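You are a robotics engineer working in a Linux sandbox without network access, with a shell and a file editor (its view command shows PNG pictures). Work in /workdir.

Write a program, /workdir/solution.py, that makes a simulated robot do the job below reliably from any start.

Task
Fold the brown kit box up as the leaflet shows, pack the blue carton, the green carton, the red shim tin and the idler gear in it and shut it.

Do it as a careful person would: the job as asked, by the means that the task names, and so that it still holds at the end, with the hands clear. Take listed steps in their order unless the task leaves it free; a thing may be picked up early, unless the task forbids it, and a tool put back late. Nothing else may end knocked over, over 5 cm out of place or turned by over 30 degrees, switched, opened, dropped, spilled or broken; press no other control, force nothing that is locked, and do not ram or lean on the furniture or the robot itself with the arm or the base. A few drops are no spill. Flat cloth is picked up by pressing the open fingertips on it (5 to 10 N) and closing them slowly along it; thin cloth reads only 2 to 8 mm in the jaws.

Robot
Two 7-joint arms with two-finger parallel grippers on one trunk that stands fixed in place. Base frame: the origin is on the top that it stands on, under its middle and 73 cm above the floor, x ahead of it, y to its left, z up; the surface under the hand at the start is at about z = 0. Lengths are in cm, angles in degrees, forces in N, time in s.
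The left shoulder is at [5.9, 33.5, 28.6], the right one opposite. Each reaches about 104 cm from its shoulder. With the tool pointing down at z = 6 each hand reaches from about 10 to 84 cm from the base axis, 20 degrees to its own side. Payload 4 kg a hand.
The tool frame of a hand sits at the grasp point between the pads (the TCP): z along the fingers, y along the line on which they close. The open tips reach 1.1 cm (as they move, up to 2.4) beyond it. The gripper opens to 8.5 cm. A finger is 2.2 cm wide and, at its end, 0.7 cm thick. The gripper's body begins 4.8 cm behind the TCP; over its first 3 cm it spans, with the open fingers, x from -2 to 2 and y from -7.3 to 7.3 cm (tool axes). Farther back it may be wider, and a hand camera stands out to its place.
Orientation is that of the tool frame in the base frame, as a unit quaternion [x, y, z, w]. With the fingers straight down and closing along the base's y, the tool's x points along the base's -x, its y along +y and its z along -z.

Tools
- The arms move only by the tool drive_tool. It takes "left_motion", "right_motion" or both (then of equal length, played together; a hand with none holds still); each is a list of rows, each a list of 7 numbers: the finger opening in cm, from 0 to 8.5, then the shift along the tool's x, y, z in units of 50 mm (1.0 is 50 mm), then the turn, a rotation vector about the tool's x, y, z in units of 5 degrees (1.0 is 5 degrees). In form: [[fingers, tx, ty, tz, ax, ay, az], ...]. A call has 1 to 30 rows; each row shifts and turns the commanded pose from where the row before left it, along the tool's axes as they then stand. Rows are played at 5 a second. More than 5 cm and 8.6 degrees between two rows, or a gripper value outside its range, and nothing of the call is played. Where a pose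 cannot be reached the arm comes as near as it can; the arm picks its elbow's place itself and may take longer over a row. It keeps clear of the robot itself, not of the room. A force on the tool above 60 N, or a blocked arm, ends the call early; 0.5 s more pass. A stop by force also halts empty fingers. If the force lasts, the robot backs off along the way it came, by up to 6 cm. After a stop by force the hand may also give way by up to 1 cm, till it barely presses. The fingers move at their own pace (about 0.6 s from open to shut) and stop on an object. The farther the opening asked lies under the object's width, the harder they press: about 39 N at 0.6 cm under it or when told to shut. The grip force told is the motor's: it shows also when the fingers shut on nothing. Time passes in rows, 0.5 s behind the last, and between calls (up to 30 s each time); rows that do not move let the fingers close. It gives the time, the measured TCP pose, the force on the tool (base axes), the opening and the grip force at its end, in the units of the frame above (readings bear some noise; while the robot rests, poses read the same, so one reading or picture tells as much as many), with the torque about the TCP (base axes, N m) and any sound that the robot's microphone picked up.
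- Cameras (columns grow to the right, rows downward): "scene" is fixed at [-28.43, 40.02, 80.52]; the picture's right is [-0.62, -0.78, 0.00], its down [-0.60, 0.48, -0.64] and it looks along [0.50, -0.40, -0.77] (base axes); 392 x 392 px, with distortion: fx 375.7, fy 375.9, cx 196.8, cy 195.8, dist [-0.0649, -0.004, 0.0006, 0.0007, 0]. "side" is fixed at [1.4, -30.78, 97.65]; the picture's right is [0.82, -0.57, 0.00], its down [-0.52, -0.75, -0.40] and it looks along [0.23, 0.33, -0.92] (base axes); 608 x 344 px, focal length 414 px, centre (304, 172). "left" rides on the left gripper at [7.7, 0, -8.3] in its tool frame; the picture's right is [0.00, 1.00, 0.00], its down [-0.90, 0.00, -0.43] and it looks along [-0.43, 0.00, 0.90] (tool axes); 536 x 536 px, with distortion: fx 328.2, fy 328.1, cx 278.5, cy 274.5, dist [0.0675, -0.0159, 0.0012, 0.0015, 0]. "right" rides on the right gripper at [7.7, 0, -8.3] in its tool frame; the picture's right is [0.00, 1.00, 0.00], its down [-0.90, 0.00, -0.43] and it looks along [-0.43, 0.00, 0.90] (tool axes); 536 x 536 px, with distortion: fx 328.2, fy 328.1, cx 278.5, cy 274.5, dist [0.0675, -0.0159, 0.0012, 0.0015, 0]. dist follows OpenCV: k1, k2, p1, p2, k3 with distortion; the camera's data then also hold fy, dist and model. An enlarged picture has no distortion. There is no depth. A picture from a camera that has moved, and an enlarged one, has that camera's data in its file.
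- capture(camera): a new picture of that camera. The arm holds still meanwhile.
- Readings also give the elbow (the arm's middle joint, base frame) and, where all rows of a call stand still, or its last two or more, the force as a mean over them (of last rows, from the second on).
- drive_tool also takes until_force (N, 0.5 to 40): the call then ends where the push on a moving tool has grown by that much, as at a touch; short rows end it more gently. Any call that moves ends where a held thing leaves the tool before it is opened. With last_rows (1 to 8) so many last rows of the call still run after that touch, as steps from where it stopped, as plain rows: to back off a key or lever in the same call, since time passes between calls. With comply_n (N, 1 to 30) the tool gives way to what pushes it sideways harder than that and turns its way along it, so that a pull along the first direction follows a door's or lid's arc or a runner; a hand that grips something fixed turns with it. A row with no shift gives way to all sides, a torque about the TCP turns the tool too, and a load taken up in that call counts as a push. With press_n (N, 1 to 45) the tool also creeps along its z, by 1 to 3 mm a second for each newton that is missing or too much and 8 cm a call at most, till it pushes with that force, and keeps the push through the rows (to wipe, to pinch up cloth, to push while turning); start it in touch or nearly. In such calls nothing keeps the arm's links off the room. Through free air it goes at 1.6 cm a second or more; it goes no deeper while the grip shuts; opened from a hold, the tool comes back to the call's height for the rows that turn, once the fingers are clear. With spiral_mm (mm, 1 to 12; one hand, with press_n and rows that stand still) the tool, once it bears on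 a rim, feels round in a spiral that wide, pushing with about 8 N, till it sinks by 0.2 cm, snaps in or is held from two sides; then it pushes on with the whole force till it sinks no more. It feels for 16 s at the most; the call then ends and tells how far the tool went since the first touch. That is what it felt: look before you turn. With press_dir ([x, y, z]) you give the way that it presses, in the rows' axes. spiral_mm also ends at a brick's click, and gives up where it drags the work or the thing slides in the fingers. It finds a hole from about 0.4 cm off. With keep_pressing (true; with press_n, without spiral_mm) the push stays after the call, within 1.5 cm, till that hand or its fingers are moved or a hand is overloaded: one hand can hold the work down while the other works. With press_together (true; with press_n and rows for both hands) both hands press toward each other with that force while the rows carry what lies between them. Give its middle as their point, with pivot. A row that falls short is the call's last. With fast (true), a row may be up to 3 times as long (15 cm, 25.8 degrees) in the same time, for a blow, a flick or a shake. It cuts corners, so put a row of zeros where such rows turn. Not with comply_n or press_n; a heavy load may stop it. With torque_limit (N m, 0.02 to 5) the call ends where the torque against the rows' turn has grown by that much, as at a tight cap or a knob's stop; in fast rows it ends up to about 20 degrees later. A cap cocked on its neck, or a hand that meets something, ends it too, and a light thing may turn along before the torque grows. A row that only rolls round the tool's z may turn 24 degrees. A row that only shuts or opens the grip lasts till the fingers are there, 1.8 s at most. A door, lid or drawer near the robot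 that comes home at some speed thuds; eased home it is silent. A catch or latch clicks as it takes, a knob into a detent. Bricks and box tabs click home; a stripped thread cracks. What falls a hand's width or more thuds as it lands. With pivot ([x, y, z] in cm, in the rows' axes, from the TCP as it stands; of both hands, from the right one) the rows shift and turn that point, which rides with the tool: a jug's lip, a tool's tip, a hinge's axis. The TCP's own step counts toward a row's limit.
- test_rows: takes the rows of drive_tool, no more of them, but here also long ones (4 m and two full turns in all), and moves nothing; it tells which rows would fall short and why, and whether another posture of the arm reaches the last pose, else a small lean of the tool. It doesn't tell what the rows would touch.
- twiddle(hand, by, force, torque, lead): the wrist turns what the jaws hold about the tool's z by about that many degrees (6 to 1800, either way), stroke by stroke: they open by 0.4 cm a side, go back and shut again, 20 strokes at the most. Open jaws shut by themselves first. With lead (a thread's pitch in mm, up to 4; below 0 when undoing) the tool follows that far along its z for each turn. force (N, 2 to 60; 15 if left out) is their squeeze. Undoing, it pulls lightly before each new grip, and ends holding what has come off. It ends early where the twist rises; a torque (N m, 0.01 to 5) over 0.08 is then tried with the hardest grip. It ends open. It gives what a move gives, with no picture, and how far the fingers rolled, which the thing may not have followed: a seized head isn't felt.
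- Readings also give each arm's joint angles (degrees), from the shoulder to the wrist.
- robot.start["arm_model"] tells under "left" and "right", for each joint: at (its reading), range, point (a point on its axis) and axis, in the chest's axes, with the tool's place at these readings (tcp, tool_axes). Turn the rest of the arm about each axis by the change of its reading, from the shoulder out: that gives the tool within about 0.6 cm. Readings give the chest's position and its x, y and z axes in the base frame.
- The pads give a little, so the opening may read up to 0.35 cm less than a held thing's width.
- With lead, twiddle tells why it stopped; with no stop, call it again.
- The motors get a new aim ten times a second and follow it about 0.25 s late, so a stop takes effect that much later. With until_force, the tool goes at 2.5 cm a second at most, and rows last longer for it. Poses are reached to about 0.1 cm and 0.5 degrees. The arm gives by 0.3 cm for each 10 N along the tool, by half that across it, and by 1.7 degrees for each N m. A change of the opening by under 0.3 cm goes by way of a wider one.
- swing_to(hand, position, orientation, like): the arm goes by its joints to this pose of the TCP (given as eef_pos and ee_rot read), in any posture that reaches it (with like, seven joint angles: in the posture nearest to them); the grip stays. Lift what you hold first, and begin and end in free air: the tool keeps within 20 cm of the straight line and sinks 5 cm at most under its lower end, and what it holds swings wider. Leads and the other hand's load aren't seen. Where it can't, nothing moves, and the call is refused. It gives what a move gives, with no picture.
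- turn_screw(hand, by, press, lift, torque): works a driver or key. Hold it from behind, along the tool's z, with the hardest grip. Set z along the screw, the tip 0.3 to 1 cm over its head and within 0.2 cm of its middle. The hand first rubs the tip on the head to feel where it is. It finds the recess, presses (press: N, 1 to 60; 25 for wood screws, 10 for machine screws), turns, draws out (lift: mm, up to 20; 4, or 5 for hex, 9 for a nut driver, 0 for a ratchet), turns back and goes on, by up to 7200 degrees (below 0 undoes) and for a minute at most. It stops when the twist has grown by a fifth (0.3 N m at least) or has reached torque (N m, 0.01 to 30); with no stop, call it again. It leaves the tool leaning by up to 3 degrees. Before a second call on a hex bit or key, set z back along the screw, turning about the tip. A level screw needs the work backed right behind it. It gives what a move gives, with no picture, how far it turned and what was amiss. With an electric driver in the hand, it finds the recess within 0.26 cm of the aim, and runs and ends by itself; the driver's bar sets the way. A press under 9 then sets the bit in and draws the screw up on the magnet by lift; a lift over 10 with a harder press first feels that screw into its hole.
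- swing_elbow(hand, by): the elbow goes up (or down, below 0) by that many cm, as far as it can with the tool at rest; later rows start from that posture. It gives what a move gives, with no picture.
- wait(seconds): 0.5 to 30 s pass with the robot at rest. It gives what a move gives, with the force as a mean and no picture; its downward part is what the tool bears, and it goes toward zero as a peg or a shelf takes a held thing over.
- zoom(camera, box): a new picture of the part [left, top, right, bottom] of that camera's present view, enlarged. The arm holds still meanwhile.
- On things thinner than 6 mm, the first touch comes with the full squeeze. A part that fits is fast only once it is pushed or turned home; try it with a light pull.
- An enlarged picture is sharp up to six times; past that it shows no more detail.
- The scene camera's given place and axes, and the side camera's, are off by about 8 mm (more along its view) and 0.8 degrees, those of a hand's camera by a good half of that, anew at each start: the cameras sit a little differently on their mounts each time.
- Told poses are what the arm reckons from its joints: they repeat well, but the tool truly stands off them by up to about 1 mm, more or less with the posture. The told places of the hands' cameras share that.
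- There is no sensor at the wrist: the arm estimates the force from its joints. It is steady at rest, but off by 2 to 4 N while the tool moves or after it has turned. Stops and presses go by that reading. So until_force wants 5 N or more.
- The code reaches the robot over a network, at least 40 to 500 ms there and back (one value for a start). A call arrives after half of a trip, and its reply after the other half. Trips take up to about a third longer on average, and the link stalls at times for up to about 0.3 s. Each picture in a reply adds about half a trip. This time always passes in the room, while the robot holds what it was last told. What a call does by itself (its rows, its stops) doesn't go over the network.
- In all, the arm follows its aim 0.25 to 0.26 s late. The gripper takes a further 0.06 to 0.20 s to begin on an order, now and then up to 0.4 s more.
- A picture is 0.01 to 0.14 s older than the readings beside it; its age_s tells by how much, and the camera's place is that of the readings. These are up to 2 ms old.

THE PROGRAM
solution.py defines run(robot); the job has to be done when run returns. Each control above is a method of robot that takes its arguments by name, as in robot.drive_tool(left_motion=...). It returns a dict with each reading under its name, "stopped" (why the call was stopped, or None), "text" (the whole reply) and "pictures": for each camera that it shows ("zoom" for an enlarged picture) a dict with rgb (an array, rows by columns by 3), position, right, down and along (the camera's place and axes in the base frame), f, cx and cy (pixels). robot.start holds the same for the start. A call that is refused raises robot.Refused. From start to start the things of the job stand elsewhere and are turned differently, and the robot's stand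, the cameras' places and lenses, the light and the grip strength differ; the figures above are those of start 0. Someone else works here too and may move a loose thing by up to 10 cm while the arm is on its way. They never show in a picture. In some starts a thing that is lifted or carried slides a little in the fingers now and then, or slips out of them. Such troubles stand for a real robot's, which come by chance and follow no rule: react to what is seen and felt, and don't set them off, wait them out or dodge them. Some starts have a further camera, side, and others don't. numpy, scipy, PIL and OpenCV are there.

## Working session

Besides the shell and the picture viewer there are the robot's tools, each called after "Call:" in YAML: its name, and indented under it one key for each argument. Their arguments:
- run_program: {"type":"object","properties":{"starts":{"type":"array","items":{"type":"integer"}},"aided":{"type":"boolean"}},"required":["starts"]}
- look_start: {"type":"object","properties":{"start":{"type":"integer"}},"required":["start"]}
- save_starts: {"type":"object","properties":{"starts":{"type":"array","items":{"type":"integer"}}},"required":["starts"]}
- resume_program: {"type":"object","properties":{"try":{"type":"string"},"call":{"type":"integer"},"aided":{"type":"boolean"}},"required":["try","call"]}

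Start 0 reads:
t: 0.0
left_eef_pos: [51.69, 16.62, 23.4]
left_ee_rot: [0.0, 1.0, 0.0, -0.001]
left_ft_force: [0.0, 0.0, 0.0]
left_moment: [0.0, 0.0, 0.0]
left_finger_gap: 8.52
left_finger_force: 0.1
left_joint angles: [-6.4, 34.2, -43.9, 83.1, 24.1, 72.5, 140.1]
left_elbow: [29.09, 36.3, 63.61]
right_eef_pos: [49.77, -21.84, 26.01]
right_ee_rot: [-0.001, 1.0, 0.0, 0.001]
right_ft_force: [0.0, 0.0, 0.0]
right_moment: [0.0, 0.0, 0.0]
right_finger_gap: 8.52
right_finger_force: 0.1
right_joint angles: [-21.7, 33.4, -59.4, 86.9, 29.2, 76.4, 139.7]
right_elbow: [26.79, -42.21, 63.99]
chest position: [-0.01, -0.01, 28.59]
chest axes: [[1.0, 0.0004, 0.0], [-0.0004, 1.0, 0.0], [0.0, 0.0, 1.0]]
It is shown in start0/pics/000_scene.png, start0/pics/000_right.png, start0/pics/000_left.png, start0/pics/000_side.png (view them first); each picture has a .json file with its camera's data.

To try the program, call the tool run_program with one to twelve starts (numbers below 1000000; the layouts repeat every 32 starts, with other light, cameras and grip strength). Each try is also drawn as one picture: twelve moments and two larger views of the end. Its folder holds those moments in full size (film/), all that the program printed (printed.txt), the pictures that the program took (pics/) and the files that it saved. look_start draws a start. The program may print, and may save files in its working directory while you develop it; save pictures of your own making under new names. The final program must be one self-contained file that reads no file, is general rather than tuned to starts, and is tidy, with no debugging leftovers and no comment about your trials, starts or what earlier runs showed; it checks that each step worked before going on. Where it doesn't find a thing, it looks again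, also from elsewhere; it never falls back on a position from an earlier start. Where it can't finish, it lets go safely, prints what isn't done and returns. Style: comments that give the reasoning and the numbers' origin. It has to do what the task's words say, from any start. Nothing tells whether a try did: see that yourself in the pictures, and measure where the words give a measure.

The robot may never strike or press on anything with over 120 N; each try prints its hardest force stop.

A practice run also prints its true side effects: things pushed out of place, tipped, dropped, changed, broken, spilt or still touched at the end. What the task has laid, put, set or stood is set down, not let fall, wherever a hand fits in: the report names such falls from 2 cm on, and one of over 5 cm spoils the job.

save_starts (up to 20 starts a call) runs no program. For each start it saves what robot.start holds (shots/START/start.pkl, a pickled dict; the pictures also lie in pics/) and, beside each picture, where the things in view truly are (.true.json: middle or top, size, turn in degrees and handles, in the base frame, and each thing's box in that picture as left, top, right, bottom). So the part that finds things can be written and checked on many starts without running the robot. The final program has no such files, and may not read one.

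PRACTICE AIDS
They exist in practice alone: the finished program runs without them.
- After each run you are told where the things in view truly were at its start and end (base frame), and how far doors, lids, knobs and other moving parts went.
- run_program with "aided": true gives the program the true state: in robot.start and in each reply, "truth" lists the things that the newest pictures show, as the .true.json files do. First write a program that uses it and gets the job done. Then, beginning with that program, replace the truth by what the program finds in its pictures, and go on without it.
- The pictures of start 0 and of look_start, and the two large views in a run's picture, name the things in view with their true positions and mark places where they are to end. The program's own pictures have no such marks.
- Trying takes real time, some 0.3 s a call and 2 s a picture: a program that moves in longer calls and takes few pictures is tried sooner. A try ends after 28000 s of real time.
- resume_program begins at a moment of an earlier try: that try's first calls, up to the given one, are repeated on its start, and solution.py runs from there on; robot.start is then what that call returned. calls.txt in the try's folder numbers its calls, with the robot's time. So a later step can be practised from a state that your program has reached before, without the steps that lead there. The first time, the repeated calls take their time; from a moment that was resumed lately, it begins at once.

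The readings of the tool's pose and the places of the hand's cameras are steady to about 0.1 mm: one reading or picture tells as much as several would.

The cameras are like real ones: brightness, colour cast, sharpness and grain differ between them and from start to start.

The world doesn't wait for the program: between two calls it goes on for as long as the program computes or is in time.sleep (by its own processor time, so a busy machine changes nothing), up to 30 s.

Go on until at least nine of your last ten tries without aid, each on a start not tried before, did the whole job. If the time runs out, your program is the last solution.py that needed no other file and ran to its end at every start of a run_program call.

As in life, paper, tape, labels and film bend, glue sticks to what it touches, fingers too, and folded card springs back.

```bash
cd /workdir && ls -laR . | head -50 && cat start0/pics/*.json && nproc && free -g && python3 -c "import cv2, scipy, numpy; print(cv2.__version__, scipy.__version__, numpy.__version__)"
```

```text
.:
total 16
drwxr-xr-x  4 agent agent 4096 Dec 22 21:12 .
drwxr-xr-x 22 root  root  4096 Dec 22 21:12 ..
drwxr-xr-x  2 agent agent 4096 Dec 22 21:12 pics
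drwxr-xr-x  3 agent agent 4096 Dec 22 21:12 start0

./pics:
total 8
drwxr-xr-x 2 agent agent 4096 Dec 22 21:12 .
drwxr-xr-x 4 agent agent 4096 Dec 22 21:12 ..

./start0:
total 12
drwxr-xr-x 3 agent agent 4096 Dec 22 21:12 .
drwxr-xr-x 4 agent agent 4096 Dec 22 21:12 ..
drwxr-xr-x 2 agent agent 4096 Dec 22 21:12 pics

./start0/pics:
total 1348
drwxr-xr-x 2 agent agent   4096 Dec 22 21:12 .
drwxr-xr-x 3 agent agent   4096 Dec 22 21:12 ..
-rw-r--r-- 1 agent agent    271 Jan  1  1970 000_left.json
-rw-r--r-- 1 agent agent 396951 Jan  1  1970 000_left.png
-rw-r--r-- 1 agent agent    269 Jan  1  1970 000_right.json
-rw-r--r-- 1 agent agent 338812 Jan  1  1970 000_right.png
-rw-r--r-- 1 agent agent    273 Jan  1  1970 000_scene.json
-rw-r--r-- 1 agent agent 261275 Jan  1  1970 000_scene.png
-rw-r--r-- 1 agent agent    192 Jan  1  1970 000_side.json
-rw-r--r-- 1 agent agent 352437 Jan  1  1970 000_side.png
{"position": [44.04, 16.69, 31.67], "right": [-0.0004, 1.0, -0.0001], "down": [0.9034, 0.0004, 0.4288], "along": [0.4288, 0.0001, -0.9034], "f": 328.2, "cx": 278.5, "cy": 274.5, "fy": 328.1, "dist": [0.0675, -0.0159, 0.0012, 0.0015, 0], "model": "radial", "age_s": 0.047}{"position": [42.07, -21.91, 34.32], "right": [-0.0007, 1.0, 0.0003], "down": [0.9023, 0.0005, 0.431], "along": [0.431, 0.0005, -0.9023], "f": 328.2, "cx": 278.5, "cy": 274.5, "fy": 328.1, "dist": [0.0675, -0.0159, 0.0012, 0.0015, 0], "model": "radial", "age_s": 0.038}{"position": [-28.43, 40.02, 80.52], "right": [-0.6242, -0.7813, 0.0], "down": [-0.5978, 0.4777, -0.6438], "along": [0.503, -0.4018, -0.7652], "f": 375.7, "cx": 196.8, "cy": 195.8, "fy": 375.9, "dist": [-0.0649, -0.004, 0.0006, 0.0007, 0], "model": "radial", "age_s": 0.06}{"position": [1.4, -30.78, 97.65], "right": [0.8246, -0.5657, 0.0], "down":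 [-0.5179, -0.7549, -0.4023], "along": [0.2276, 0.3318, -0.9155], "f": 413.5, "cx": 304.0, "cy": 172.0, "age_s": 0.1}2
               total        used        free      shared  buff/cache   available
Mem:               3           0           3           0           0           3
Swap:              0           0           0
4.12.0 1.16.1 2.3.5
```

View /workdir/start0/pics/000_scene.png

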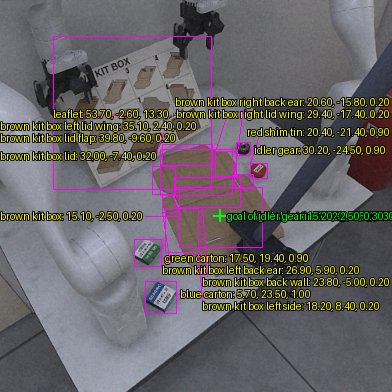

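View /workdir/start0/pics/000_right.png

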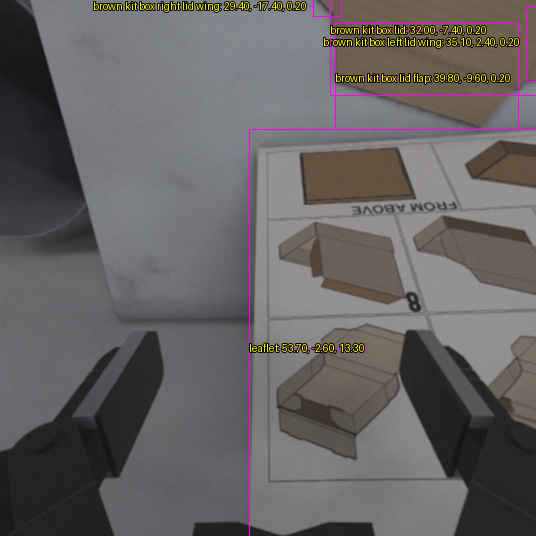

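View /workdir/start0/pics/000_left.png

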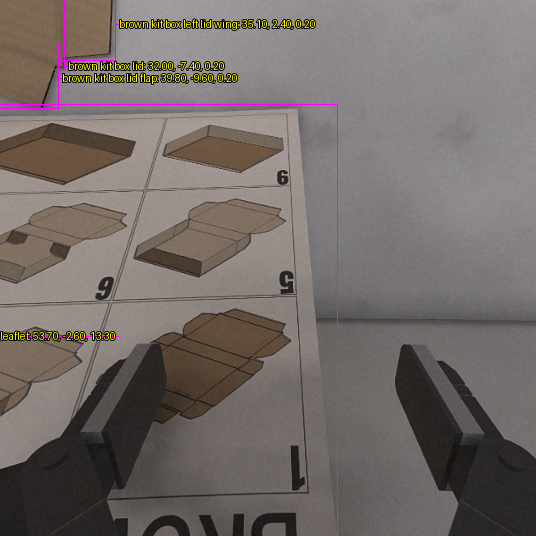

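View /workdir/start0/pics/000_side.png

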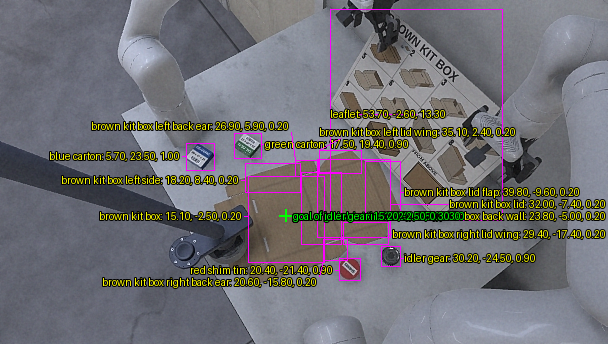

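Call:
save_starts:
  starts: [0,1,2,3,4,5,6,7,8,9,10,11,12,13,14,15]

```text
shots/0: start.pkl, pics/000_scene.true.json, pics/000_right.true.json, pics/000_left.true.json, pics/000_side.true.json
shots/1: start.pkl, pics/000_scene.true.json, pics/000_right.true.json, pics/000_left.true.json, pics/000_side.true.json
shots/2: start.pkl, pics/000_scene.true.json, pics/000_right.true.json, pics/000_left.true.json, pics/000_side.true.json
shots/3: start.pkl, pics/000_scene.true.json, pics/000_right.true.json, pics/000_left.true.json, pics/000_side.true.json
shots/4: start.pkl, pics/000_scene.true.json, pics/000_right.true.json, pics/000_left.true.json, pics/000_side.true.json
shots/5: start.pkl, pics/000_scene.true.json, pics/000_right.true.json, pics/000_left.true.json, pics/000_side.true.json
shots/6: start.pkl, pics/000_scene.true.json, pics/000_right.true.json, pics/000_left.true.json, pics/000_side.true.json
shots/7: start.pkl, pics/000_scene.true.json, pics/000_right.true.json, pics/000_left.true.json, pics/000_side.true.json
shots/8: start.pkl, pics/000_scene.true.json, pics/000_right.true.json, pics/000_left.true.json, pics/000_side.true.json
shots/9: start.pkl, pics/000_scene.true.json, pics/000_right.true.json, pics/000_left.true.json, pics/000_side.true.json
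shots/10: start.pkl, pics/000_scene.true.json, pics/000_right.true.json, pics/000_left.true.json, pics/000_side.true.json
shots/11: start.pkl, pics/000_scene.true.json, pics/000_right.true.json, pics/000_left.true.json, pics/000_side.true.json
shots/12: start.pkl, pics/000_scene.true.json, pics/000_right.true.json, pics/000_left.true.json, pics/000_side.true.json
shots/13: start.pkl, pics/000_scene.true.json, pics/000_right.true.json, pics/000_left.true.json, pics/000_side.true.json
shots/14: start.pkl, pics/000_scene.true.json, pics/000_right.true.json, pics/000_left.true.json, pics/000_side.true.json
shots/15: start.pkl, pics/000_scene.true.json, pics/000_right.true.json, pics/000_left.true.json, pics/000_side.true.json
```

Call:
save_starts:
  starts: [16,17,18,19,20,21,22,23,24,25,26,27,28,29,30,31]

```text
shots/16: start.pkl, pics/000_scene.true.json, pics/000_right.true.json, pics/000_left.true.json, pics/000_side.true.json
shots/17: start.pkl, pics/000_scene.true.json, pics/000_right.true.json, pics/000_left.true.json, pics/000_side.true.json
shots/18: start.pkl, pics/000_scene.true.json, pics/000_right.true.json, pics/000_left.true.json, pics/000_side.true.json
shots/19: start.pkl, pics/000_scene.true.json, pics/000_right.true.json, pics/000_left.true.json, pics/000_side.true.json
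shots/20: start.pkl, pics/000_scene.true.json, pics/000_right.true.json, pics/000_left.true.json, pics/000_side.true.json
shots/21: start.pkl, pics/000_scene.true.json, pics/000_right.true.json, pics/000_left.true.json, pics/000_side.true.json
shots/22: start.pkl, pics/000_scene.true.json, pics/000_right.true.json, pics/000_left.true.json, pics/000_side.true.json
shots/23: start.pkl, pics/000_scene.true.json, pics/000_right.true.json, pics/000_left.true.json, pics/000_side.true.json
shots/24: start.pkl, pics/000_scene.true.json, pics/000_right.true.json, pics/000_left.true.json, pics/000_side.true.json
shots/25: start.pkl, pics/000_scene.true.json, pics/000_right.true.json, pics/000_left.true.json, pics/000_side.true.json
shots/26: start.pkl, pics/000_scene.true.json, pics/000_right.true.json, pics/000_left.true.json, pics/000_side.true.json
shots/27: start.pkl, pics/000_scene.true.json, pics/000_right.true.json, pics/000_left.true.json, pics/000_side.true.json
shots/28: start.pkl, pics/000_scene.true.json, pics/000_right.true.json, pics/000_left.true.json, pics/000_side.true.json
shots/29: start.pkl, pics/000_scene.true.json, pics/000_right.true.json, pics/000_left.true.json, pics/000_side.true.json
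shots/30: start.pkl, pics/000_scene.true.json, pics/000_right.true.json, pics/000_left.true.json, pics/000_side.true.json
shots/31: start.pkl, pics/000_scene.true.json, pics/000_right.true.json, pics/000_left.true.json, pics/000_side.true.json
```

```bash
cd /workdir && ls shots/0 shots/0/pics && cat shots/0/pics/000_side.true.json && python3 -c "
import pickle
d=pickle.load(open('shots/0/start.pkl','rb'))
for k,v in d.items():
    if k=='pictures':
        for c,p in v.items(): print(c,{a:(b if a!='rgb' else b.shape) for a,b in p.items()})
    else: print(k,v)
"
```

```text
shots/0:
pics
start.pkl

shots/0/pics:
000_left.json
000_left.png
000_left.true.json
000_right.json
000_right.png
000_right.true.json
000_scene.json
000_scene.png
000_scene.true.json
000_side.json
000_side.png
000_side.true.json
{"time_s": 0.0, "things": [{"name": "brown kit box", "centre": [15.1, -2.5, 0.2], "size": [18.3, 13.8, 0.3], "yaw": -106.0, "tilt": 0, "foot_top_z": [0.0, 0.3], "box": [248, 176, 324, 262]}, {"name": "blue carton", "centre": [5.7, 23.5, 1.0], "size": [5.0, 5.0, 2.0], "yaw": -67.0, "tilt": 0, "foot_top_z": [0.0, 2.0], "box": [186, 143, 214, 170]}, {"name": "brown kit box inside", "top": [15.2, -2.5, 0.3], "size": [15.6, 10.1], "yaw": -106.0}, {"name": "green carton", "centre": [17.5, 19.4, 0.9], "size": [5.2, 4.4, 1.8], "yaw": 111.0, "tilt": 0, "foot_top_z": [0.0, 1.8], "box": [234, 133, 261, 158]}, {"name": "red shim tin", "centre": [20.4, -21.4, 0.9], "size": [4.8, 4.8, 1.8], "yaw": 103.0, "tilt": 0, "foot_top_z": [0.0, 1.8], "box": [339, 258, 360, 280]}, {"name": "idler gear", "centre": [30.2, -24.5, 0.9], "size": [4.1, 4.1, 1.7], "yaw": -14.0, "tilt": 0, "foot_top_z": [0.0, 1.7], "box": [381, 246, 400, 266]}, {"name": "leaflet", "centre": [53.7, -2.6, 13.3], "size": [42.0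, 19.3, 26.5], "yaw": -88.0, "tilt": 0, "foot_top_z": [0.0, 26.5], "box": [330, 9, 502, 220]}, {"name": "brown kit box lid flap", "centre": [39.8, -9.6, 0.2], "handles": [[40.7, -9.9, 0.2]], "moves": "turns", "axis": [-0.28, -0.96, 0.0], "pivot": [38.1, -9.2, 0.2], "now": 0.0, "shut_open": [90.0, 0.0], "box": [365, 161, 400, 219]}, {"name": "brown kit box left lid wing", "centre": [35.1, 2.4, 0.2], "handles": [[36.4, 3.2, 0.2]], "moves": "turns", "axis": [0.96, -0.28, 0.0], "pivot": [34.4, 1.0, 0.2], "now": 0.0, "shut_open": [90.0, 0.0], "box": [319, 150, 361, 173]}, {"name": "brown kit box right lid wing", "centre": [29.4, -17.4, 0.2], "handles": [[30.0, -18.7, 0.2]], "moves": "turns", "axis": [-0.96, 0.28, 0.0], "pivot": [29.6, -15.7, 0.2], "now": 0.0, "shut_open": [90.0, 0.0], "box": [343, 222, 388, 244]}, {"name": "brown kit box lid", "centre": [32.0, -7.4, 0.2], "moves": "turns", "axis": [-0.28, -0.96, 0.0], "pivot": [25.8, -5.6, 0.2], "now": -0.0, "shut_open": [90.0, 0.0], "box": [317, 159, 390, 237]}, {"name": "brown kit box left back ear", "centre": [26.9, 5.9, 0.2], "handles": [[28.4, 4.5, 0.2]], "moves": "turns", "axis": [-0.28, -0.96, 0.0], "pivot": [24.6, 6.6, 0.2], "now": 0.0, "shut_open": [90.0, 0.0], "box": [295, 160, 318, 176]}, {"name": "brown kit box right back ear", "centre": [20.6, -15.8, 0.2], "handles": [[22.4, -15.9, 0.2]], "moves": "turns", "axis": [-0.28, -0.96, 0.0], "pivot": [18.2, -15.2, 0.2], "now": 0.0, "shut_open": [90.0, 0.0], "box": [323, 239, 347, 260]}, {"name": "brown kit box back wall", "centre": [23.8, -5.0, 0.2], "moves": "turns", "axis": [-0.28, -0.96, 0.0], "pivot": [21.7, -4.4, 0.2], "now": -0.0, "shut_open": [90.0, 0.0], "box": [301, 172, 341, 244]}, {"name": "brown kit box left side", "centre": [18.2, 8.4, 0.2], "moves": "turns",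 "axis": [0.96, -0.28, 0.0], "pivot": [17.6, 6.3, 0.2], "now": 0.0, "shut_open": [90.0, 0.0], "box": [245, 163, 300, 192]}]}stopped None
text t: 0.0
left_eef_pos: [51.69, 16.62, 23.4]
left_ee_rot: [0.0, 1.0, 0.0, -0.001]
left_ft_force: [0.0, 0.0, 0.0]
left_moment: [0.0, 0.0, 0.0]
left_finger_gap: 8.52
left_finger_force: 0.1
left_joint angles: [-6.4, 34.2, -43.9, 83.1, 24.1, 72.5, 140.1]
left_elbow: [29.09, 36.3, 63.61]
right_eef_pos: [49.77, -21.84, 26.01]
right_ee_rot: [-0.001, 1.0, 0.0, 0.001]
right_ft_force: [0.0, 0.0, 0.0]
right_moment: [0.0, 0.0, 0.0]
right_finger_gap: 8.52
right_finger_force: 0.1
right_joint angles: [-21.7, 33.4, -59.4, 86.9, 29.2, 76.4, 139.7]
right_elbow: [26.79, -42.21, 63.99]
chest position: [-0.01, -0.01, 28.59]
chest axes: [[1.0, 0.0004, 0.0], [-0.0004, 1.0, 0.0], [0.0, 0.0, 1.0]]
t 0.0
left_eef_pos [51.69, 16.62, 23.4]
left_ee_rot [0.0, 1.0, 0.0, -0.001]
left_ft_force [0.0, 0.0, 0.0]
left_moment [0.0, 0.0, 0.0]
left_finger_gap 8.52
left_finger_force 0.1
left_joint angles [-6.4, 34.2, -43.9, 83.1, 24.1, 72.5, 140.1]
left_elbow [29.09, 36.3, 63.61]
right_eef_pos [49.77, -21.84, 26.01]
right_ee_rot [-0.001, 1.0, 0.0, 0.001]
right_ft_force [0.0, 0.0, 0.0]
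right_moment [0.0, 0.0, 0.0]
right_finger_gap 8.52
right_finger_force 0.1
right_joint angles [-21.7, 33.4, -59.4, 86.9, 29.2, 76.4, 139.7]
right_elbow [26.79, -42.21, 63.99]
chest position [-0.01, -0.01, 28.59]
chest axes [[1.0, 0.0004, 0.0], [-0.0004, 1.0, 0.0], [0.0, 0.0, 1.0]]
scene {'position': array([-28.43,  40.02,  80.52]), 'right': array([-0.6242, -0.7813,  0.    ]), 'down': array([-0.5978,  0.4777, -0.6438]), 'along': array([ 0.503 , -0.4018, -0.7652]), 'f': 375.7, 'cx': 196.8, 'cy': 195.8, 'fy': 375.9, 'dist': array([-0.0649, -0.004 ,  0.0006,  0.0007,  0.    ]), 'model': 'radial', 'age_s': 0.06, 'rgb': (392, 392, 3)}
right {'position': array([ 42.07, -21.91,  34.32]), 'right': array([-7.e-04,  1.e+00,  3.e-04]), 'down': array([9.023e-01, 5.000e-04, 4.310e-01]), 'along': array([ 4.310e-01,  5.000e-04, -9.023e-01]), 'f': 328.2, 'cx': 278.5, 'cy': 274.5, 'fy': 328.1, 'dist': array([ 0.0675, -0.0159,  0.0012,  0.0015,  0.    ]), 'model': 'radial', 'age_s': 0.038, 'rgb': (536, 536, 3)}
left {'position': array([44.04, 16.69, 31.67]), 'right': array([-4.e-04,  1.e+00, -1.e-04]), 'down': array([9.034e-01, 4.000e-04, 4.288e-01]), 'along': array([ 4.288e-01,  1.000e-04, -9.034e-01]), 'f': 328.2, 'cx': 278.5, 'cy': 274.5, 'fy': 328.1, 'dist': array([ 0.0675, -0.0159,  0.0012,  0.0015,  0.    ]), 'model': 'radial', 'age_s': 0.047, 'rgb': (536, 536, 3)}
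side {'position': array([  1.4 , -30.78,  97.65]), 'right': array([ 0.8246, -0.5657,  0.    ]), 'down': array([-0.5179, -0.7549, -0.4023]), 'along': array([ 0.2276,  0.3318, -0.9155]), 'f': 413.5, 'cx': 304.0, 'cy': 172.0, 'age_s': 0.1, 'rgb': (344, 608, 3)}
arm_model {'left': {'at': [-6.37, 34.22, -43.88, 83.08, 24.12, 72.45, 140.13], 'range': [[-175.0, 175.0], [-126.0, 126.0], [-175.0, 175.0], [2.0, 145.0], [-175.0, 175.0], [-117.0, 117.0], [-175.0, 175.0]], 'point': [[6.0, 33.0, -12.83], [5.94, 33.53, 0.0], [17.63, 35.48, 17.4], [29.07, 36.3, 35.05], [44.01, 23.07, 28.98], [51.75, 16.59, 25.78], [51.72, 16.59, 9.03]], 'axis': [[0.0, 0.0, -1.0], [-0.111, 0.9938, 0.0], [0.5588, 0.0624, 0.8269], [0.4896, 0.78, -0.3898], [0.7317, -0.6107, -0.3028], [0.6406, 0.7678, -0.0004], [-0.0013, 0.0005, -1.0]], 'slides': [False, False, False, False, False, False, False], 'tcp': [51.7, 16.59, -5.17], 'tool_axes': [[-1.0, -0.0005, 0.0013], [-0.0005, 1.0, 0.0005], [-0.0013, 0.0005, -1.0]]}, 'right': {'at': [-21.74, 33.4, -59.38, 86.88, 29.17, 76.37, 139.65], 'range': [[-175.0, 175.0], [-126.0, 126.0], [-175.0, 175.0], [2.0, 145.0], [-175.0, 175.0], [-117.0, 117.0], [-175.0, 175.0]], 'point': [[6.0, -33.0, -12.83], [5.8, -33.5, 0.0], [16.32, -38.38, 17.57], [26.77, -42.2, 35.43], [41.9, -28.6, 30.85], [49.73, -21.92, 28.37], [49.74, -21.89, 11.62]], 'axis': [[0.0, 0.0, 1.0], [0.3704, 0.9289, 0.0], [-0.5113, 0.2039, -0.8349], [-0.4787, 0.7393, 0.4736], [-0.7405, -0.6298, 0.2345], [-0.6479, 0.7618, -0.0002], [-0.001, -0.0007, 1.0]], 'slides': [False, False, False, False, False, False, False], 'tcp': [49.76, -21.88, -2.58], 'tool_axes': [[-1.0, -0.0006, -0.001], [-0.0006, 1.0, 0.0007], [0.001, 0.0007, -1.0]]}}
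```

```bash
cd /workdir && cat > tab.py <<'E'
import json,glob,pickle,numpy as np
for s in range(32):
    T={}
    for f in glob.glob(f'shots/{s}/pics/*.true.json'):
        for t in json.load(open(f))['things']: T[t['name']]=t
    d=pickle.load(open(f'shots/{s}/start.pkl','rb'))
    b=T['brown kit box']
    print(s,'box',b['centre'],b['size'],b['yaw'],'in',T.get('brown kit box inside',{}).get('size'),'leaf',T['leaflet']['centre'],T['leaflet']['yaw'],'chest',d['chest position'], 'side' in d)
    print('    ',[(n[:5],T[n]['centre'],T[n]['size'],T[n]['yaw']) for n in T if 'box' not in n and n!='leaflet'])
    print('    ',d['scene']['position'],d['scene']['rgb'].shape,d['side']['position'] if 'side' in d else None, d['left']['rgb'].shape,d['left']['f'])
E
python3 tab.py; python3 - <<'E'
import json,glob
N={}
for f in glob.glob('/workdir/shots/*/pics/*.true.json'):
    for t in json.load(open(f))['things']: N[t['name']]=N.get(t['name'],0)+1
print(N)
E
```

```text
0 box [15.1, -2.5, 0.2] [18.3, 13.8, 0.3] -106.0 in [15.6, 10.1] leaf [53.7, -2.6, 13.3] -88.0 chest [-0.01, -0.01, 28.59] False
     [('blue ', [5.7, 23.5, 1.0], [5.0, 5.0, 2.0], -67.0), ('green', [17.5, 19.4, 0.9], [5.2, 4.4, 1.8], 111.0), ('red s', [20.4, -21.4, 0.9], [4.8, 4.8, 1.8], 103.0), ('idler', [30.2, -24.5, 0.9], [4.1, 4.1, 1.7], -14.0)]
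{'brown kit box': 128, 'blue carton': 128, 'brown kit box inside': 128, 'green carton': 128, 'red shim tin': 128, 'idler gear': 128, 'leaflet': 12, 'brown kit box left lid wing': 20, 'brown kit box right lid wing': 28, 'brown kit box lid flap': 12, 'brown kit box left back ear': 88, 'brown kit box lid': 12, 'brown kit box right back ear': 76, 'brown kit box back wall': 76, 'brown kit box left side': 120, 'brown kit box inner wall': 116, 'brown kit box wall top': 116, 'brown kit box front wall': 116, 'brown kit box right front ear': 112, 'brown kit box left front ear': 116, 'brown kit box right side': 108, 'door lever': 4}Traceback (most recent call last):
  File "/workdir/tab.py", line 10, in <module>
    print('    ',d['scene']['position'],d['scene']['rgb'].shape,d['side']['position'] if 'side' in d else None, d['left']['rgb'].shape,d['left']['f'])
                 ~^^^^^^^^^
KeyError: 'scene'
```

```bash
cd /workdir && mkdir -p v && python3 - <<'E'
import cv2,numpy as np
ims=[cv2.imread(f'shots/{s}/pics/000_side.png') for s in range(8)]
ims=[cv2.resize(i,(912,516)) for i in ims]
cv2.imwrite('v/sides.png',np.vstack([np.hstack(ims[i:i+2]) for i in range(0,6,2)]))
E
```

```text
(no output)
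```

View /workdir/v/sides.png

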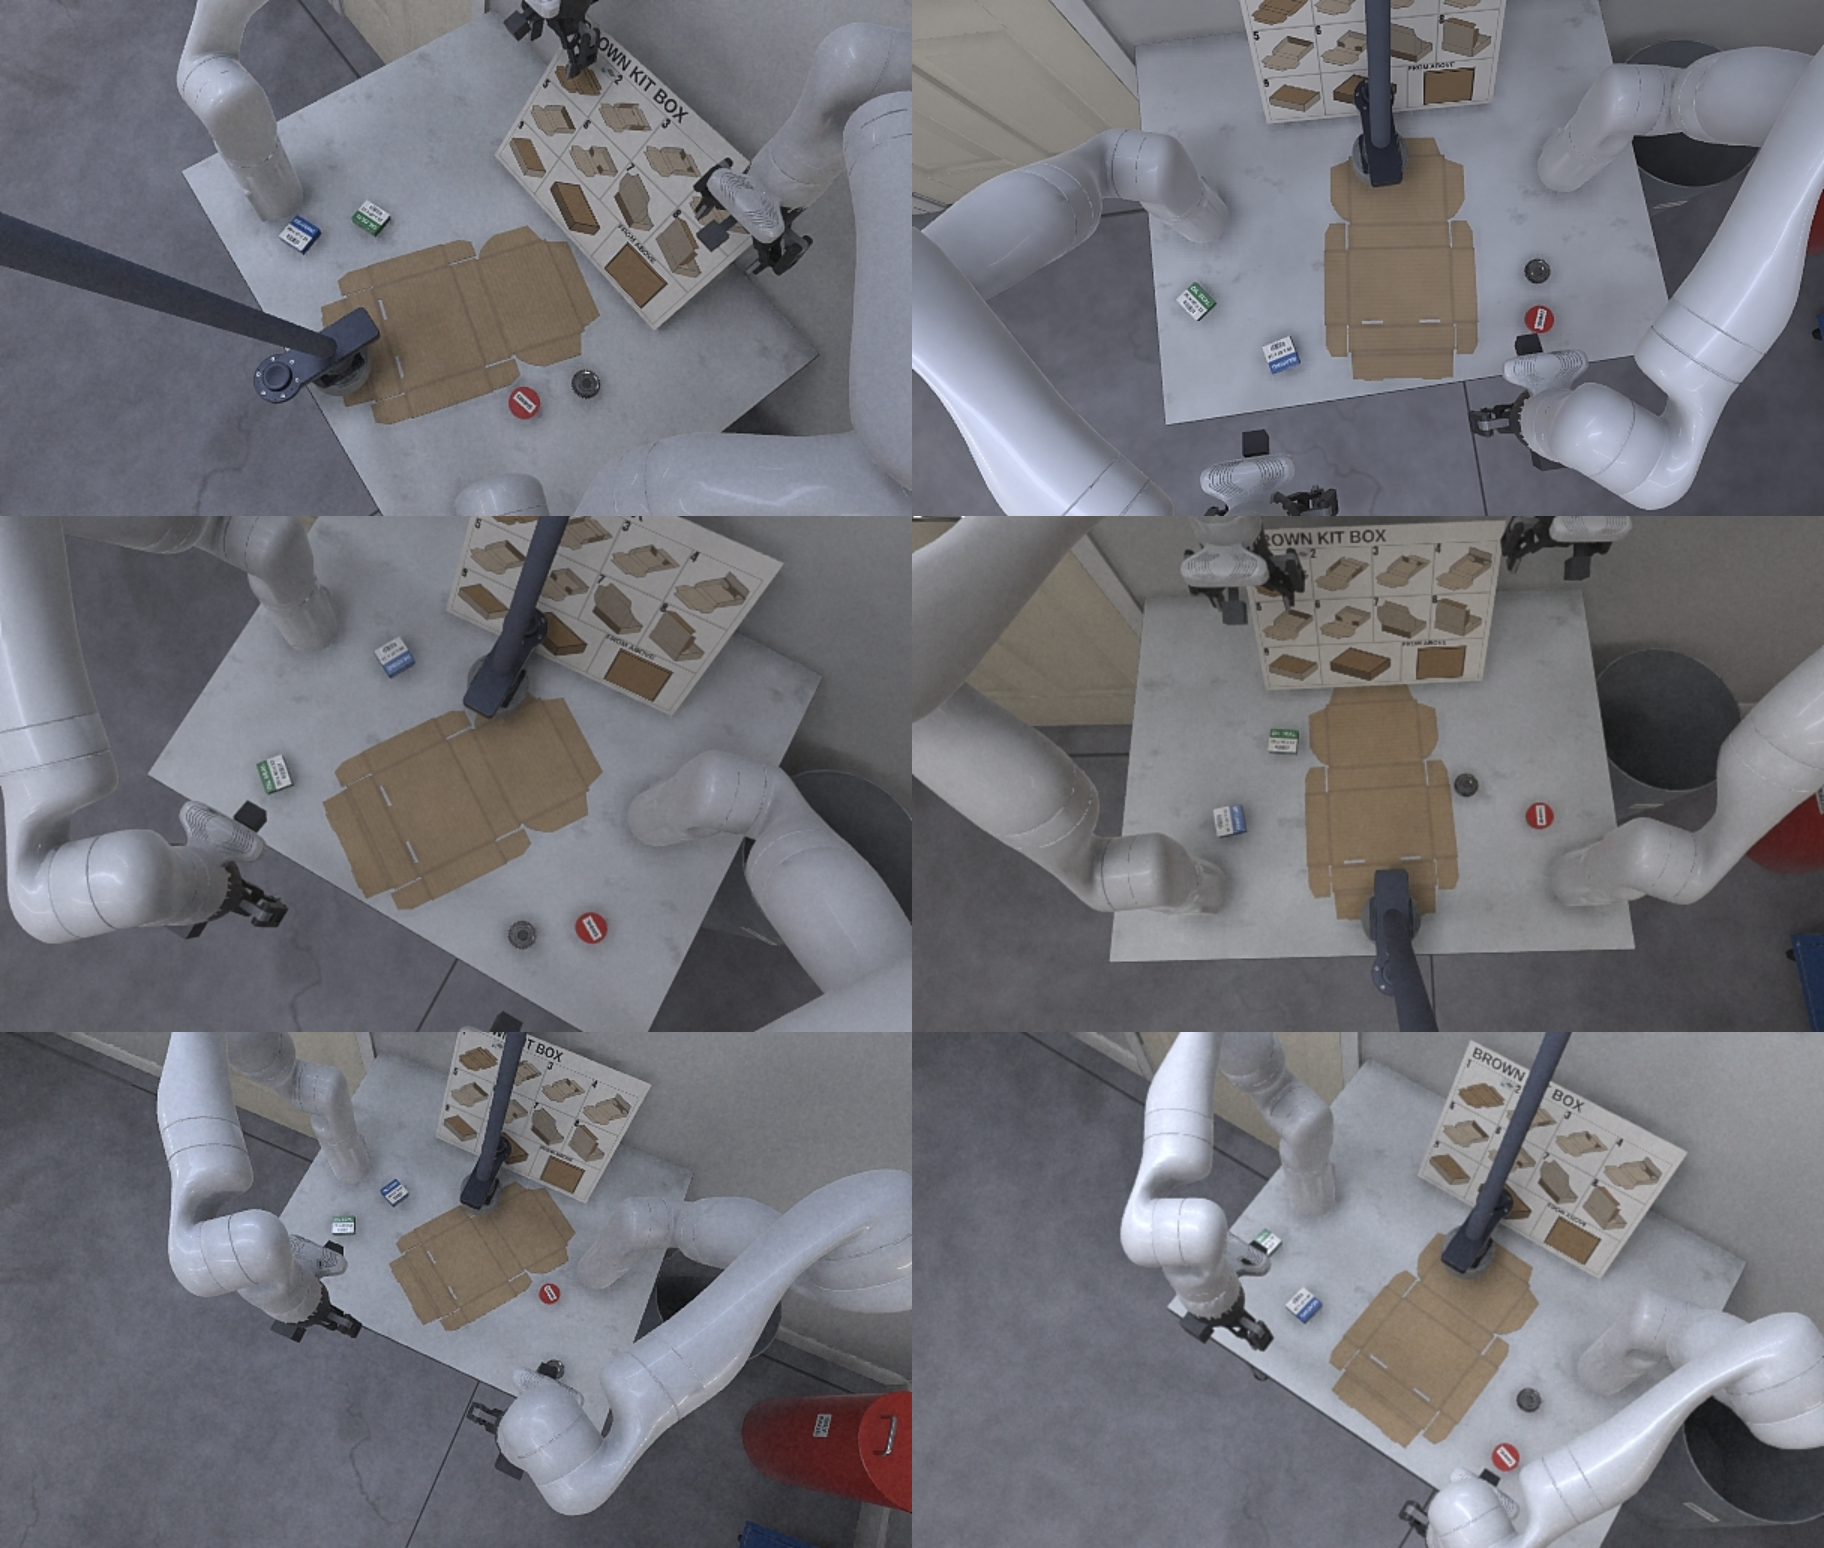

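```bash
cd /workdir && cat > tab.py <<'E'
import json,glob,pickle,numpy as np
for s in range(32):
    T={}
    for f in glob.glob(f'shots/{s}/pics/*.true.json'):
        for t in json.load(open(f))['things']: T[t['name']]=t
    d=pickle.load(open(f'shots/{s}/start.pkl','rb'))
    b=T['brown kit box']; P=d['pictures']
    print(s,'box',b['centre'][:2],b['size'][:2],b['yaw'],T.get('brown kit box inside',{}).get('size'),'leaf',T.get('leaflet',{}).get('centre'),'ch',d['chest position'], 'side' in P, 'L',d['left_eef_pos'])
    print('    ',' '.join(f"{n[:1]}{T[n]['centre'][:2]}{T[n]['size']}" for n in T if 'box' not in n and n not in('leaflet','door lever')).replace(', ',','))
E
python3 tab.py
```

```text
0 box [15.1, -2.5] [18.3, 13.8] -106.0 [15.6, 10.1] leaf [53.7, -2.6, 13.3] ch [-0.01, -0.01, 28.59] True L [51.69, 16.62, 23.4]
     b[5.7,23.5][5.0,5.0,2.0] g[17.5,19.4][5.2,4.4,1.8] r[20.4,-21.4][4.8,4.8,1.8] i[30.2,-24.5][4.1,4.1,1.7]
1 box [23.2, 0.2] [18.3, 13.8] 83.0 [15.6, 10.1] leaf None ch [-0.01, -0.01, 28.58] True L [44.53, 11.52, 23.3]
     b[32.2,-21.8][5.0,5.0,2.0] g[21.0,-35.4][5.2,4.4,1.8] r[32.6,23.2][4.8,4.8,1.8] i[24.2,24.5][4.1,4.1,1.7]
2 box [22.3, 0.8] [18.3, 13.8] 56.0 [15.6, 10.1] leaf None ch [0.02, 0.0, 28.57] True L [49.79, 21.89, 23.92]
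     b[3.8,-17.4][5.0,5.0,2.0] g[30.6,-24.2][5.2,4.4,1.8] r[26.6,31.8][4.8,4.8,1.8] i[32.9,23.0][4.1,4.1,1.7]
3 box [16.4, 1.2] [18.3, 13.8] -88.0 [15.6, 10.1] leaf [53.4, 1.8, 13.3] ch [-0.01, -0.01, 28.57] True L [42.08, 18.62, 32.18]
     b[17.6,28.1][5.0,5.0,2.0] g[32.5,18.8][5.2,4.4,1.8] r[17.3,-27.6][4.8,4.8,1.8] i[23.3,-14.8][4.1,4.1,1.7]
4 box [17.2, 3.5] [18.3, 13.8] 54.0 [15.6, 10.1] leaf None ch [-0.0, 0.0, 28.58] True L [48.44, 24.77, 31.0]
     b[8.2,-19.6][5.0,5.0,2.0] g[21.2,-26.9][5.2,4.4,1.8] r[16.2,24.9][4.8,4.8,1.8] i[32.0,32.4][4.1,4.1,1.7]
5 box [21.7, 2.9] [18.3, 13.8] 85.0 [15.6, 10.1] leaf None ch [-0.01, -0.01, 28.57] True L [49.34, 22.68, 24.92]
     b[26.4,-20.5][5.0,5.0,2.0] g[20.2,-34.4][5.2,4.4,1.8] r[29.9,25.8][4.8,4.8,1.8] i[18.6,24.3][4.1,4.1,1.7]
6 box [21.3, 6.9] [18.3, 13.8] 117.0 [15.6, 10.1] leaf None ch [0.01, -0.01, 28.58] True L [48.57, 39.74, 24.19]
     b[26.3,-24.2][5.0,5.0,2.0] g[16.2,-19.1][5.2,4.4,1.8] r[19.0,40.1][4.8,4.8,1.8] i[16.2,24.0][4.1,4.1,1.7]
7 box [19.3, -0.8] [18.3, 13.8] 87.0 [15.6, 10.1] leaf None ch [0.0, 0.0, 28.58] True L [44.02, 13.31, 25.41]
     b[35.2,-20.1][5.0,5.0,2.0] g[23.6,-30.5][5.2,4.4,1.8] r[29.3,23.1][4.8,4.8,1.8] i[19.9,20.2][4.1,4.1,1.7]
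8 box [21.9, 2.2] [18.3, 13.8] 111.0 [15.6, 10.1] leaf None ch [0.02, -0.01, 28.6] True L [48.14, 25.22, 29.7]
     b[18.3,-19.4][5.0,5.0,2.0] g[27.8,-21.5][5.2,4.4,1.8] r[16.4,31.6][4.8,4.8,1.8] i[13.5,21.3][4.1,4.1,1.7]
9 box [25.7, 3.5] [18.3, 13.8] 103.0 [15.6, 10.1] leaf None ch [0.01, 0.01, 28.59] True L [39.76, 23.17, 29.07]
     b[36.7,-13.2][5.0,5.0,2.0] g[26.5,-24.9][5.2,4.4,1.8] r[25.1,35.2][4.8,4.8,1.8] i[21.2,21.8][4.1,4.1,1.7]
10 box [24.1, 2.4] [18.3, 13.8] 88.0 [15.6, 10.1] leaf None ch [0.01, -0.0, 28.58] True L [43.1, 16.07, 28.25]
     b[30.8,-18.4][5.0,5.0,2.0] g[11.0,-22.6][5.2,4.4,1.8] r[33.1,19.8][4.8,4.8,1.8] i[24.4,21.4][4.1,4.1,1.7]
11 box [25.6, 2.9] [18.3, 13.8] 82.0 [15.6, 10.1] leaf None ch [-0.01, 0.01, 28.58] True L [50.45, 20.14, 27.9]
     b[30.6,-28.5][5.0,5.0,2.0] g[9.3,-15.0][5.2,4.4,1.8] r[27.8,22.2][4.8,4.8,1.8] i[0.2,20.5][4.1,4.1,1.7]
12 box [21.7, -7.4] [18.3, 13.8] 119.0 [15.6, 10.1] leaf None ch [-0.0, -0.01, 28.59] True L [44.56, 11.13, 26.73]
     b[35.3,-24.2][5.0,5.0,2.0] g[22.9,-30.9][5.2,4.4,1.8] r[21.6,17.3][4.8,4.8,1.8] i[16.3,26.4][4.1,4.1,1.7]
13 box [24.2, 5.0] [18.3, 13.8] 109.0 [15.6, 10.1] leaf None ch [-0.02, -0.01, 28.58] True L [47.7, 26.07, 26.85]
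     b[28.7,-22.1][5.0,5.0,2.0] g[11.2,-19.0][5.2,4.4,1.8] r[31.6,29.0][4.8,4.8,1.8] i[23.5,24.6][4.1,4.1,1.7]
14 box [20.9, 4.0] [18.3, 13.8] 92.0 [15.6, 10.1] leaf None ch [0.01, -0.0, 28.58] True L [41.46, 19.94, 28.3]
     b[26.3,-18.2][5.0,5.0,2.0] g[18.5,-27.6][5.2,4.4,1.8] r[35.7,21.9][4.8,4.8,1.8] i[27.1,23.0][4.1,4.1,1.7]
15 box [21.8, 3.6] [18.3, 13.8] 98.0 [15.6, 10.1] leaf None ch [-0.0, -0.0, 28.57] True L [49.83, 41.28, 32.27]
     b[0.0,-18.7][5.0,5.0,2.0] g[18.8,-15.9][5.2,4.4,1.8] r[27.6,26.1][4.8,4.8,1.8] i[15.2,35.5][4.1,4.1,1.7]
16 box [21.2, -3.4] [18.3, 13.8] 92.0 [15.6, 10.1] leaf None ch [-0.01, 0.0, 28.57] True L [44.99, 9.34, 31.15]
     b[28.7,-37.3][5.0,5.0,2.0] g[0.4,-21.8][5.2,4.4,1.8] r[3.5,22.0][4.8,4.8,1.8] i[14.3,16.0][4.1,4.1,1.7]
17 box [14.5, 6.6] [18.3, 13.8] -93.0 [15.6, 10.1] leaf [53.2, 5.7, 13.3] ch [0.01, 0.0, 28.6] True L [51.01, 43.06, 32.47]
     b[25.3,24.0][5.0,5.0,2.0] g[16.6,31.6][5.2,4.4,1.8] r[19.0,-23.0][4.8,4.8,1.8] i[27.3,-15.6][4.1,4.1,1.7]
18 box [18.1, 2.9] [18.3, 13.8] 103.0 [15.6, 10.1] leaf None ch [0.0, 0.01, 28.58] True L [46.61, 27.97, 23.73]
     b[26.0,-28.5][5.0,5.0,2.0] g[18.4,-20.0][5.2,4.4,1.8] r[19.7,28.6][4.8,4.8,1.8] i[34.7,26.7][4.1,4.1,1.7]
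19 box [20.6, -1.6] [18.3, 13.8] 58.0 [15.6, 10.1] leaf None ch [0.0, -0.01, 28.56] True L [41.61, 19.41, 33.14]
     b[34.4,-22.8][5.0,5.0,2.0] g[9.2,-23.5][5.2,4.4,1.8] r[22.4,35.3][4.8,4.8,1.8] i[21.1,22.9][4.1,4.1,1.7]
20 box [21.6, 5.4] [18.3, 13.8] 118.0 [15.6, 10.1] leaf None ch [0.01, -0.0, 28.59] True L [50.04, 29.43, 26.36]
     b[6.3,-17.8][5.0,5.0,2.0] g[18.0,-27.7][5.2,4.4,1.8] r[21.4,23.1][4.8,4.8,1.8] i[36.5,32.3][4.1,4.1,1.7]
21 box [18.8, -0.8] [18.3, 13.8] 73.0 [15.6, 10.1] leaf None ch [-0.01, -0.01, 28.58] True L [47.94, 25.44, 27.52]
     b[31.4,-21.3][5.0,5.0,2.0] g[26.8,-28.9][5.2,4.4,1.8] r[29.7,21.4][4.8,4.8,1.8] i[22.7,30.9][4.1,4.1,1.7]
22 box [23.6, 2.4] [18.3, 13.8] 96.0 [15.6, 10.1] leaf None ch [-0.0, 0.01, 28.59] True L [44.7, 30.92, 25.78]
     b[32.7,-19.1][5.0,5.0,2.0] g[20.2,-21.1][5.2,4.4,1.8] r[31.5,25.6][4.8,4.8,1.8] i[12.4,25.2][4.1,4.1,1.7]
23 box [17.9, 0.1] [18.3, 13.8] 113.0 [15.6, 10.1] leaf None ch [-0.01, -0.02, 28.58] True L [44.35, 12.18, 25.33]
     b[27.2,-29.9][5.0,5.0,2.0] g[14.6,-29.2][5.2,4.4,1.8] r[26.8,23.3][4.8,4.8,1.8] i[10.4,22.8][4.1,4.1,1.7]
24 box [19.6, 4.0] [18.3, 13.8] 122.0 [15.6, 10.1] leaf None ch [0.0, 0.01, 28.57] True L [40.96, 21.06, 31.78]
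     b[31.1,-20.8][5.0,5.0,2.0] g[13.0,-24.7][5.2,4.4,1.8] r[35.0,23.1][4.8,4.8,1.8] i[30.7,31.6][4.1,4.1,1.7]
25 box [21.2, -4.7] [18.3, 13.8] 82.0 [15.6, 10.1] leaf None ch [-0.01, 0.02, 28.58] True L [54.29, 1.1, 32.26]
     b[26.1,-29.7][5.0,5.0,2.0] g[-0.1,-23.8][5.2,4.4,1.8] r[18.1,18.5][4.8,4.8,1.8] i[7.8,15.0][4.1,4.1,1.7]
26 box [23.6, 1.4] [18.3, 13.8] 84.0 [15.6, 10.1] leaf None ch [0.01, 0.01, 28.57] True L [48.36, 24.72, 30.89]
     b[28.5,-28.8][5.0,5.0,2.0] g[25.1,-18.1][5.2,4.4,1.8] r[20.0,34.2][4.8,4.8,1.8] i[28.6,20.2][4.1,4.1,1.7]
27 box [25.5, -4.3] [18.3, 13.8] 72.0 [15.6, 10.1] leaf None ch [0.0, 0.01, 28.57] True L [44.79, 10.5, 28.84]
     b[12.3,-24.2][5.0,5.0,2.0] g[30.9,-31.0][5.2,4.4,1.8] r[10.1,18.1][4.8,4.8,1.8] i[28.8,16.7][4.1,4.1,1.7]
28 box [24.5, -0.6] [18.3, 13.8] 56.0 [15.6, 10.1] leaf None ch [0.01, -0.0, 28.57] True L [48.06, 25.38, 27.47]
     b[0.7,-17.4][5.0,5.0,2.0] g[13.1,-22.6][5.2,4.4,1.8] r[20.4,21.4][4.8,4.8,1.8] i[24.0,30.1][4.1,4.1,1.7]
29 box [22.5, 0.5] [18.3, 13.8] 95.0 [15.6, 10.1] leaf None ch [0.0, 0.02, 28.58] True L [45.48, 29.87, 29.17]
     b[26.0,-25.8][5.0,5.0,2.0] g[17.7,-18.9][5.2,4.4,1.8] r[34.1,27.4][4.8,4.8,1.8] i[30.6,35.8][4.1,4.1,1.7]
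30 box [22.5, -3.1] [18.3, 13.8] 94.0 [15.6, 10.1] leaf None ch [-0.01, -0.0, 28.58] True L [44.55, 11.38, 30.06]
     b[26.1,-23.5][5.0,5.0,2.0] g[14.9,-26.7][5.2,4.4,1.8] r[18.8,22.3][4.8,4.8,1.8] i[31.4,20.5][4.1,4.1,1.7]
31 box [25.8, 4.0] [18.3, 13.8] 92.0 [15.6, 10.1] leaf None ch [-0.01, -0.02, 28.6] True L [50.41, 39.45, 32.43]
     b[17.8,-17.1][5.0,5.0,2.0] g[8.0,-22.8][5.2,4.4,1.8] r[28.8,34.9][4.8,4.8,1.8] i[22.3,24.4][4.1,4.1,1.7]
```

Call:
look_start:
  start: 1

```text
t: 0.0
left_eef_pos: [44.53, 11.52, 23.3]
left_ee_rot: [0.0, 1.0, 0.0, 0.0]
left_ft_force: [0.0, 0.0, 0.0]
left_moment: [0.0, 0.0, 0.0]
left_finger_gap: 8.51
left_finger_force: 0.1
left_joint angles: [10.8, 24.3, -26.2, 92.6, 11.5, 65.8, 140.2]
left_elbow: [22.91, 30.4, 67.09]
right_eef_pos: [50.34, -20.47, 27.58]
right_ee_rot: [0.0, 1.0, 0.0, 0.0]
right_ft_force: [0.0, 0.0, 0.0]
right_moment: [0.0, 0.0, 0.0]
right_finger_gap: 8.51
right_finger_force: 0.0
right_joint angles: [-17.2, 32.0, -54.8, 83.0, 26.2, 78.5, 141.3]
right_elbow: [26.6, -40.19, 64.49]
chest position: [-0.01, -0.01, 28.58]
chest axes: [[1.0, -0.0002, 0.0], [0.0002, 1.0, 0.0], [0.0, 0.0, 1.0]]
pictures: runs/003_start1/pics/000_scene.png, runs/003_start1/pics/000_right.png, runs/003_start1/pics/000_left.png, runs/003_start1/pics/000_side.png
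```

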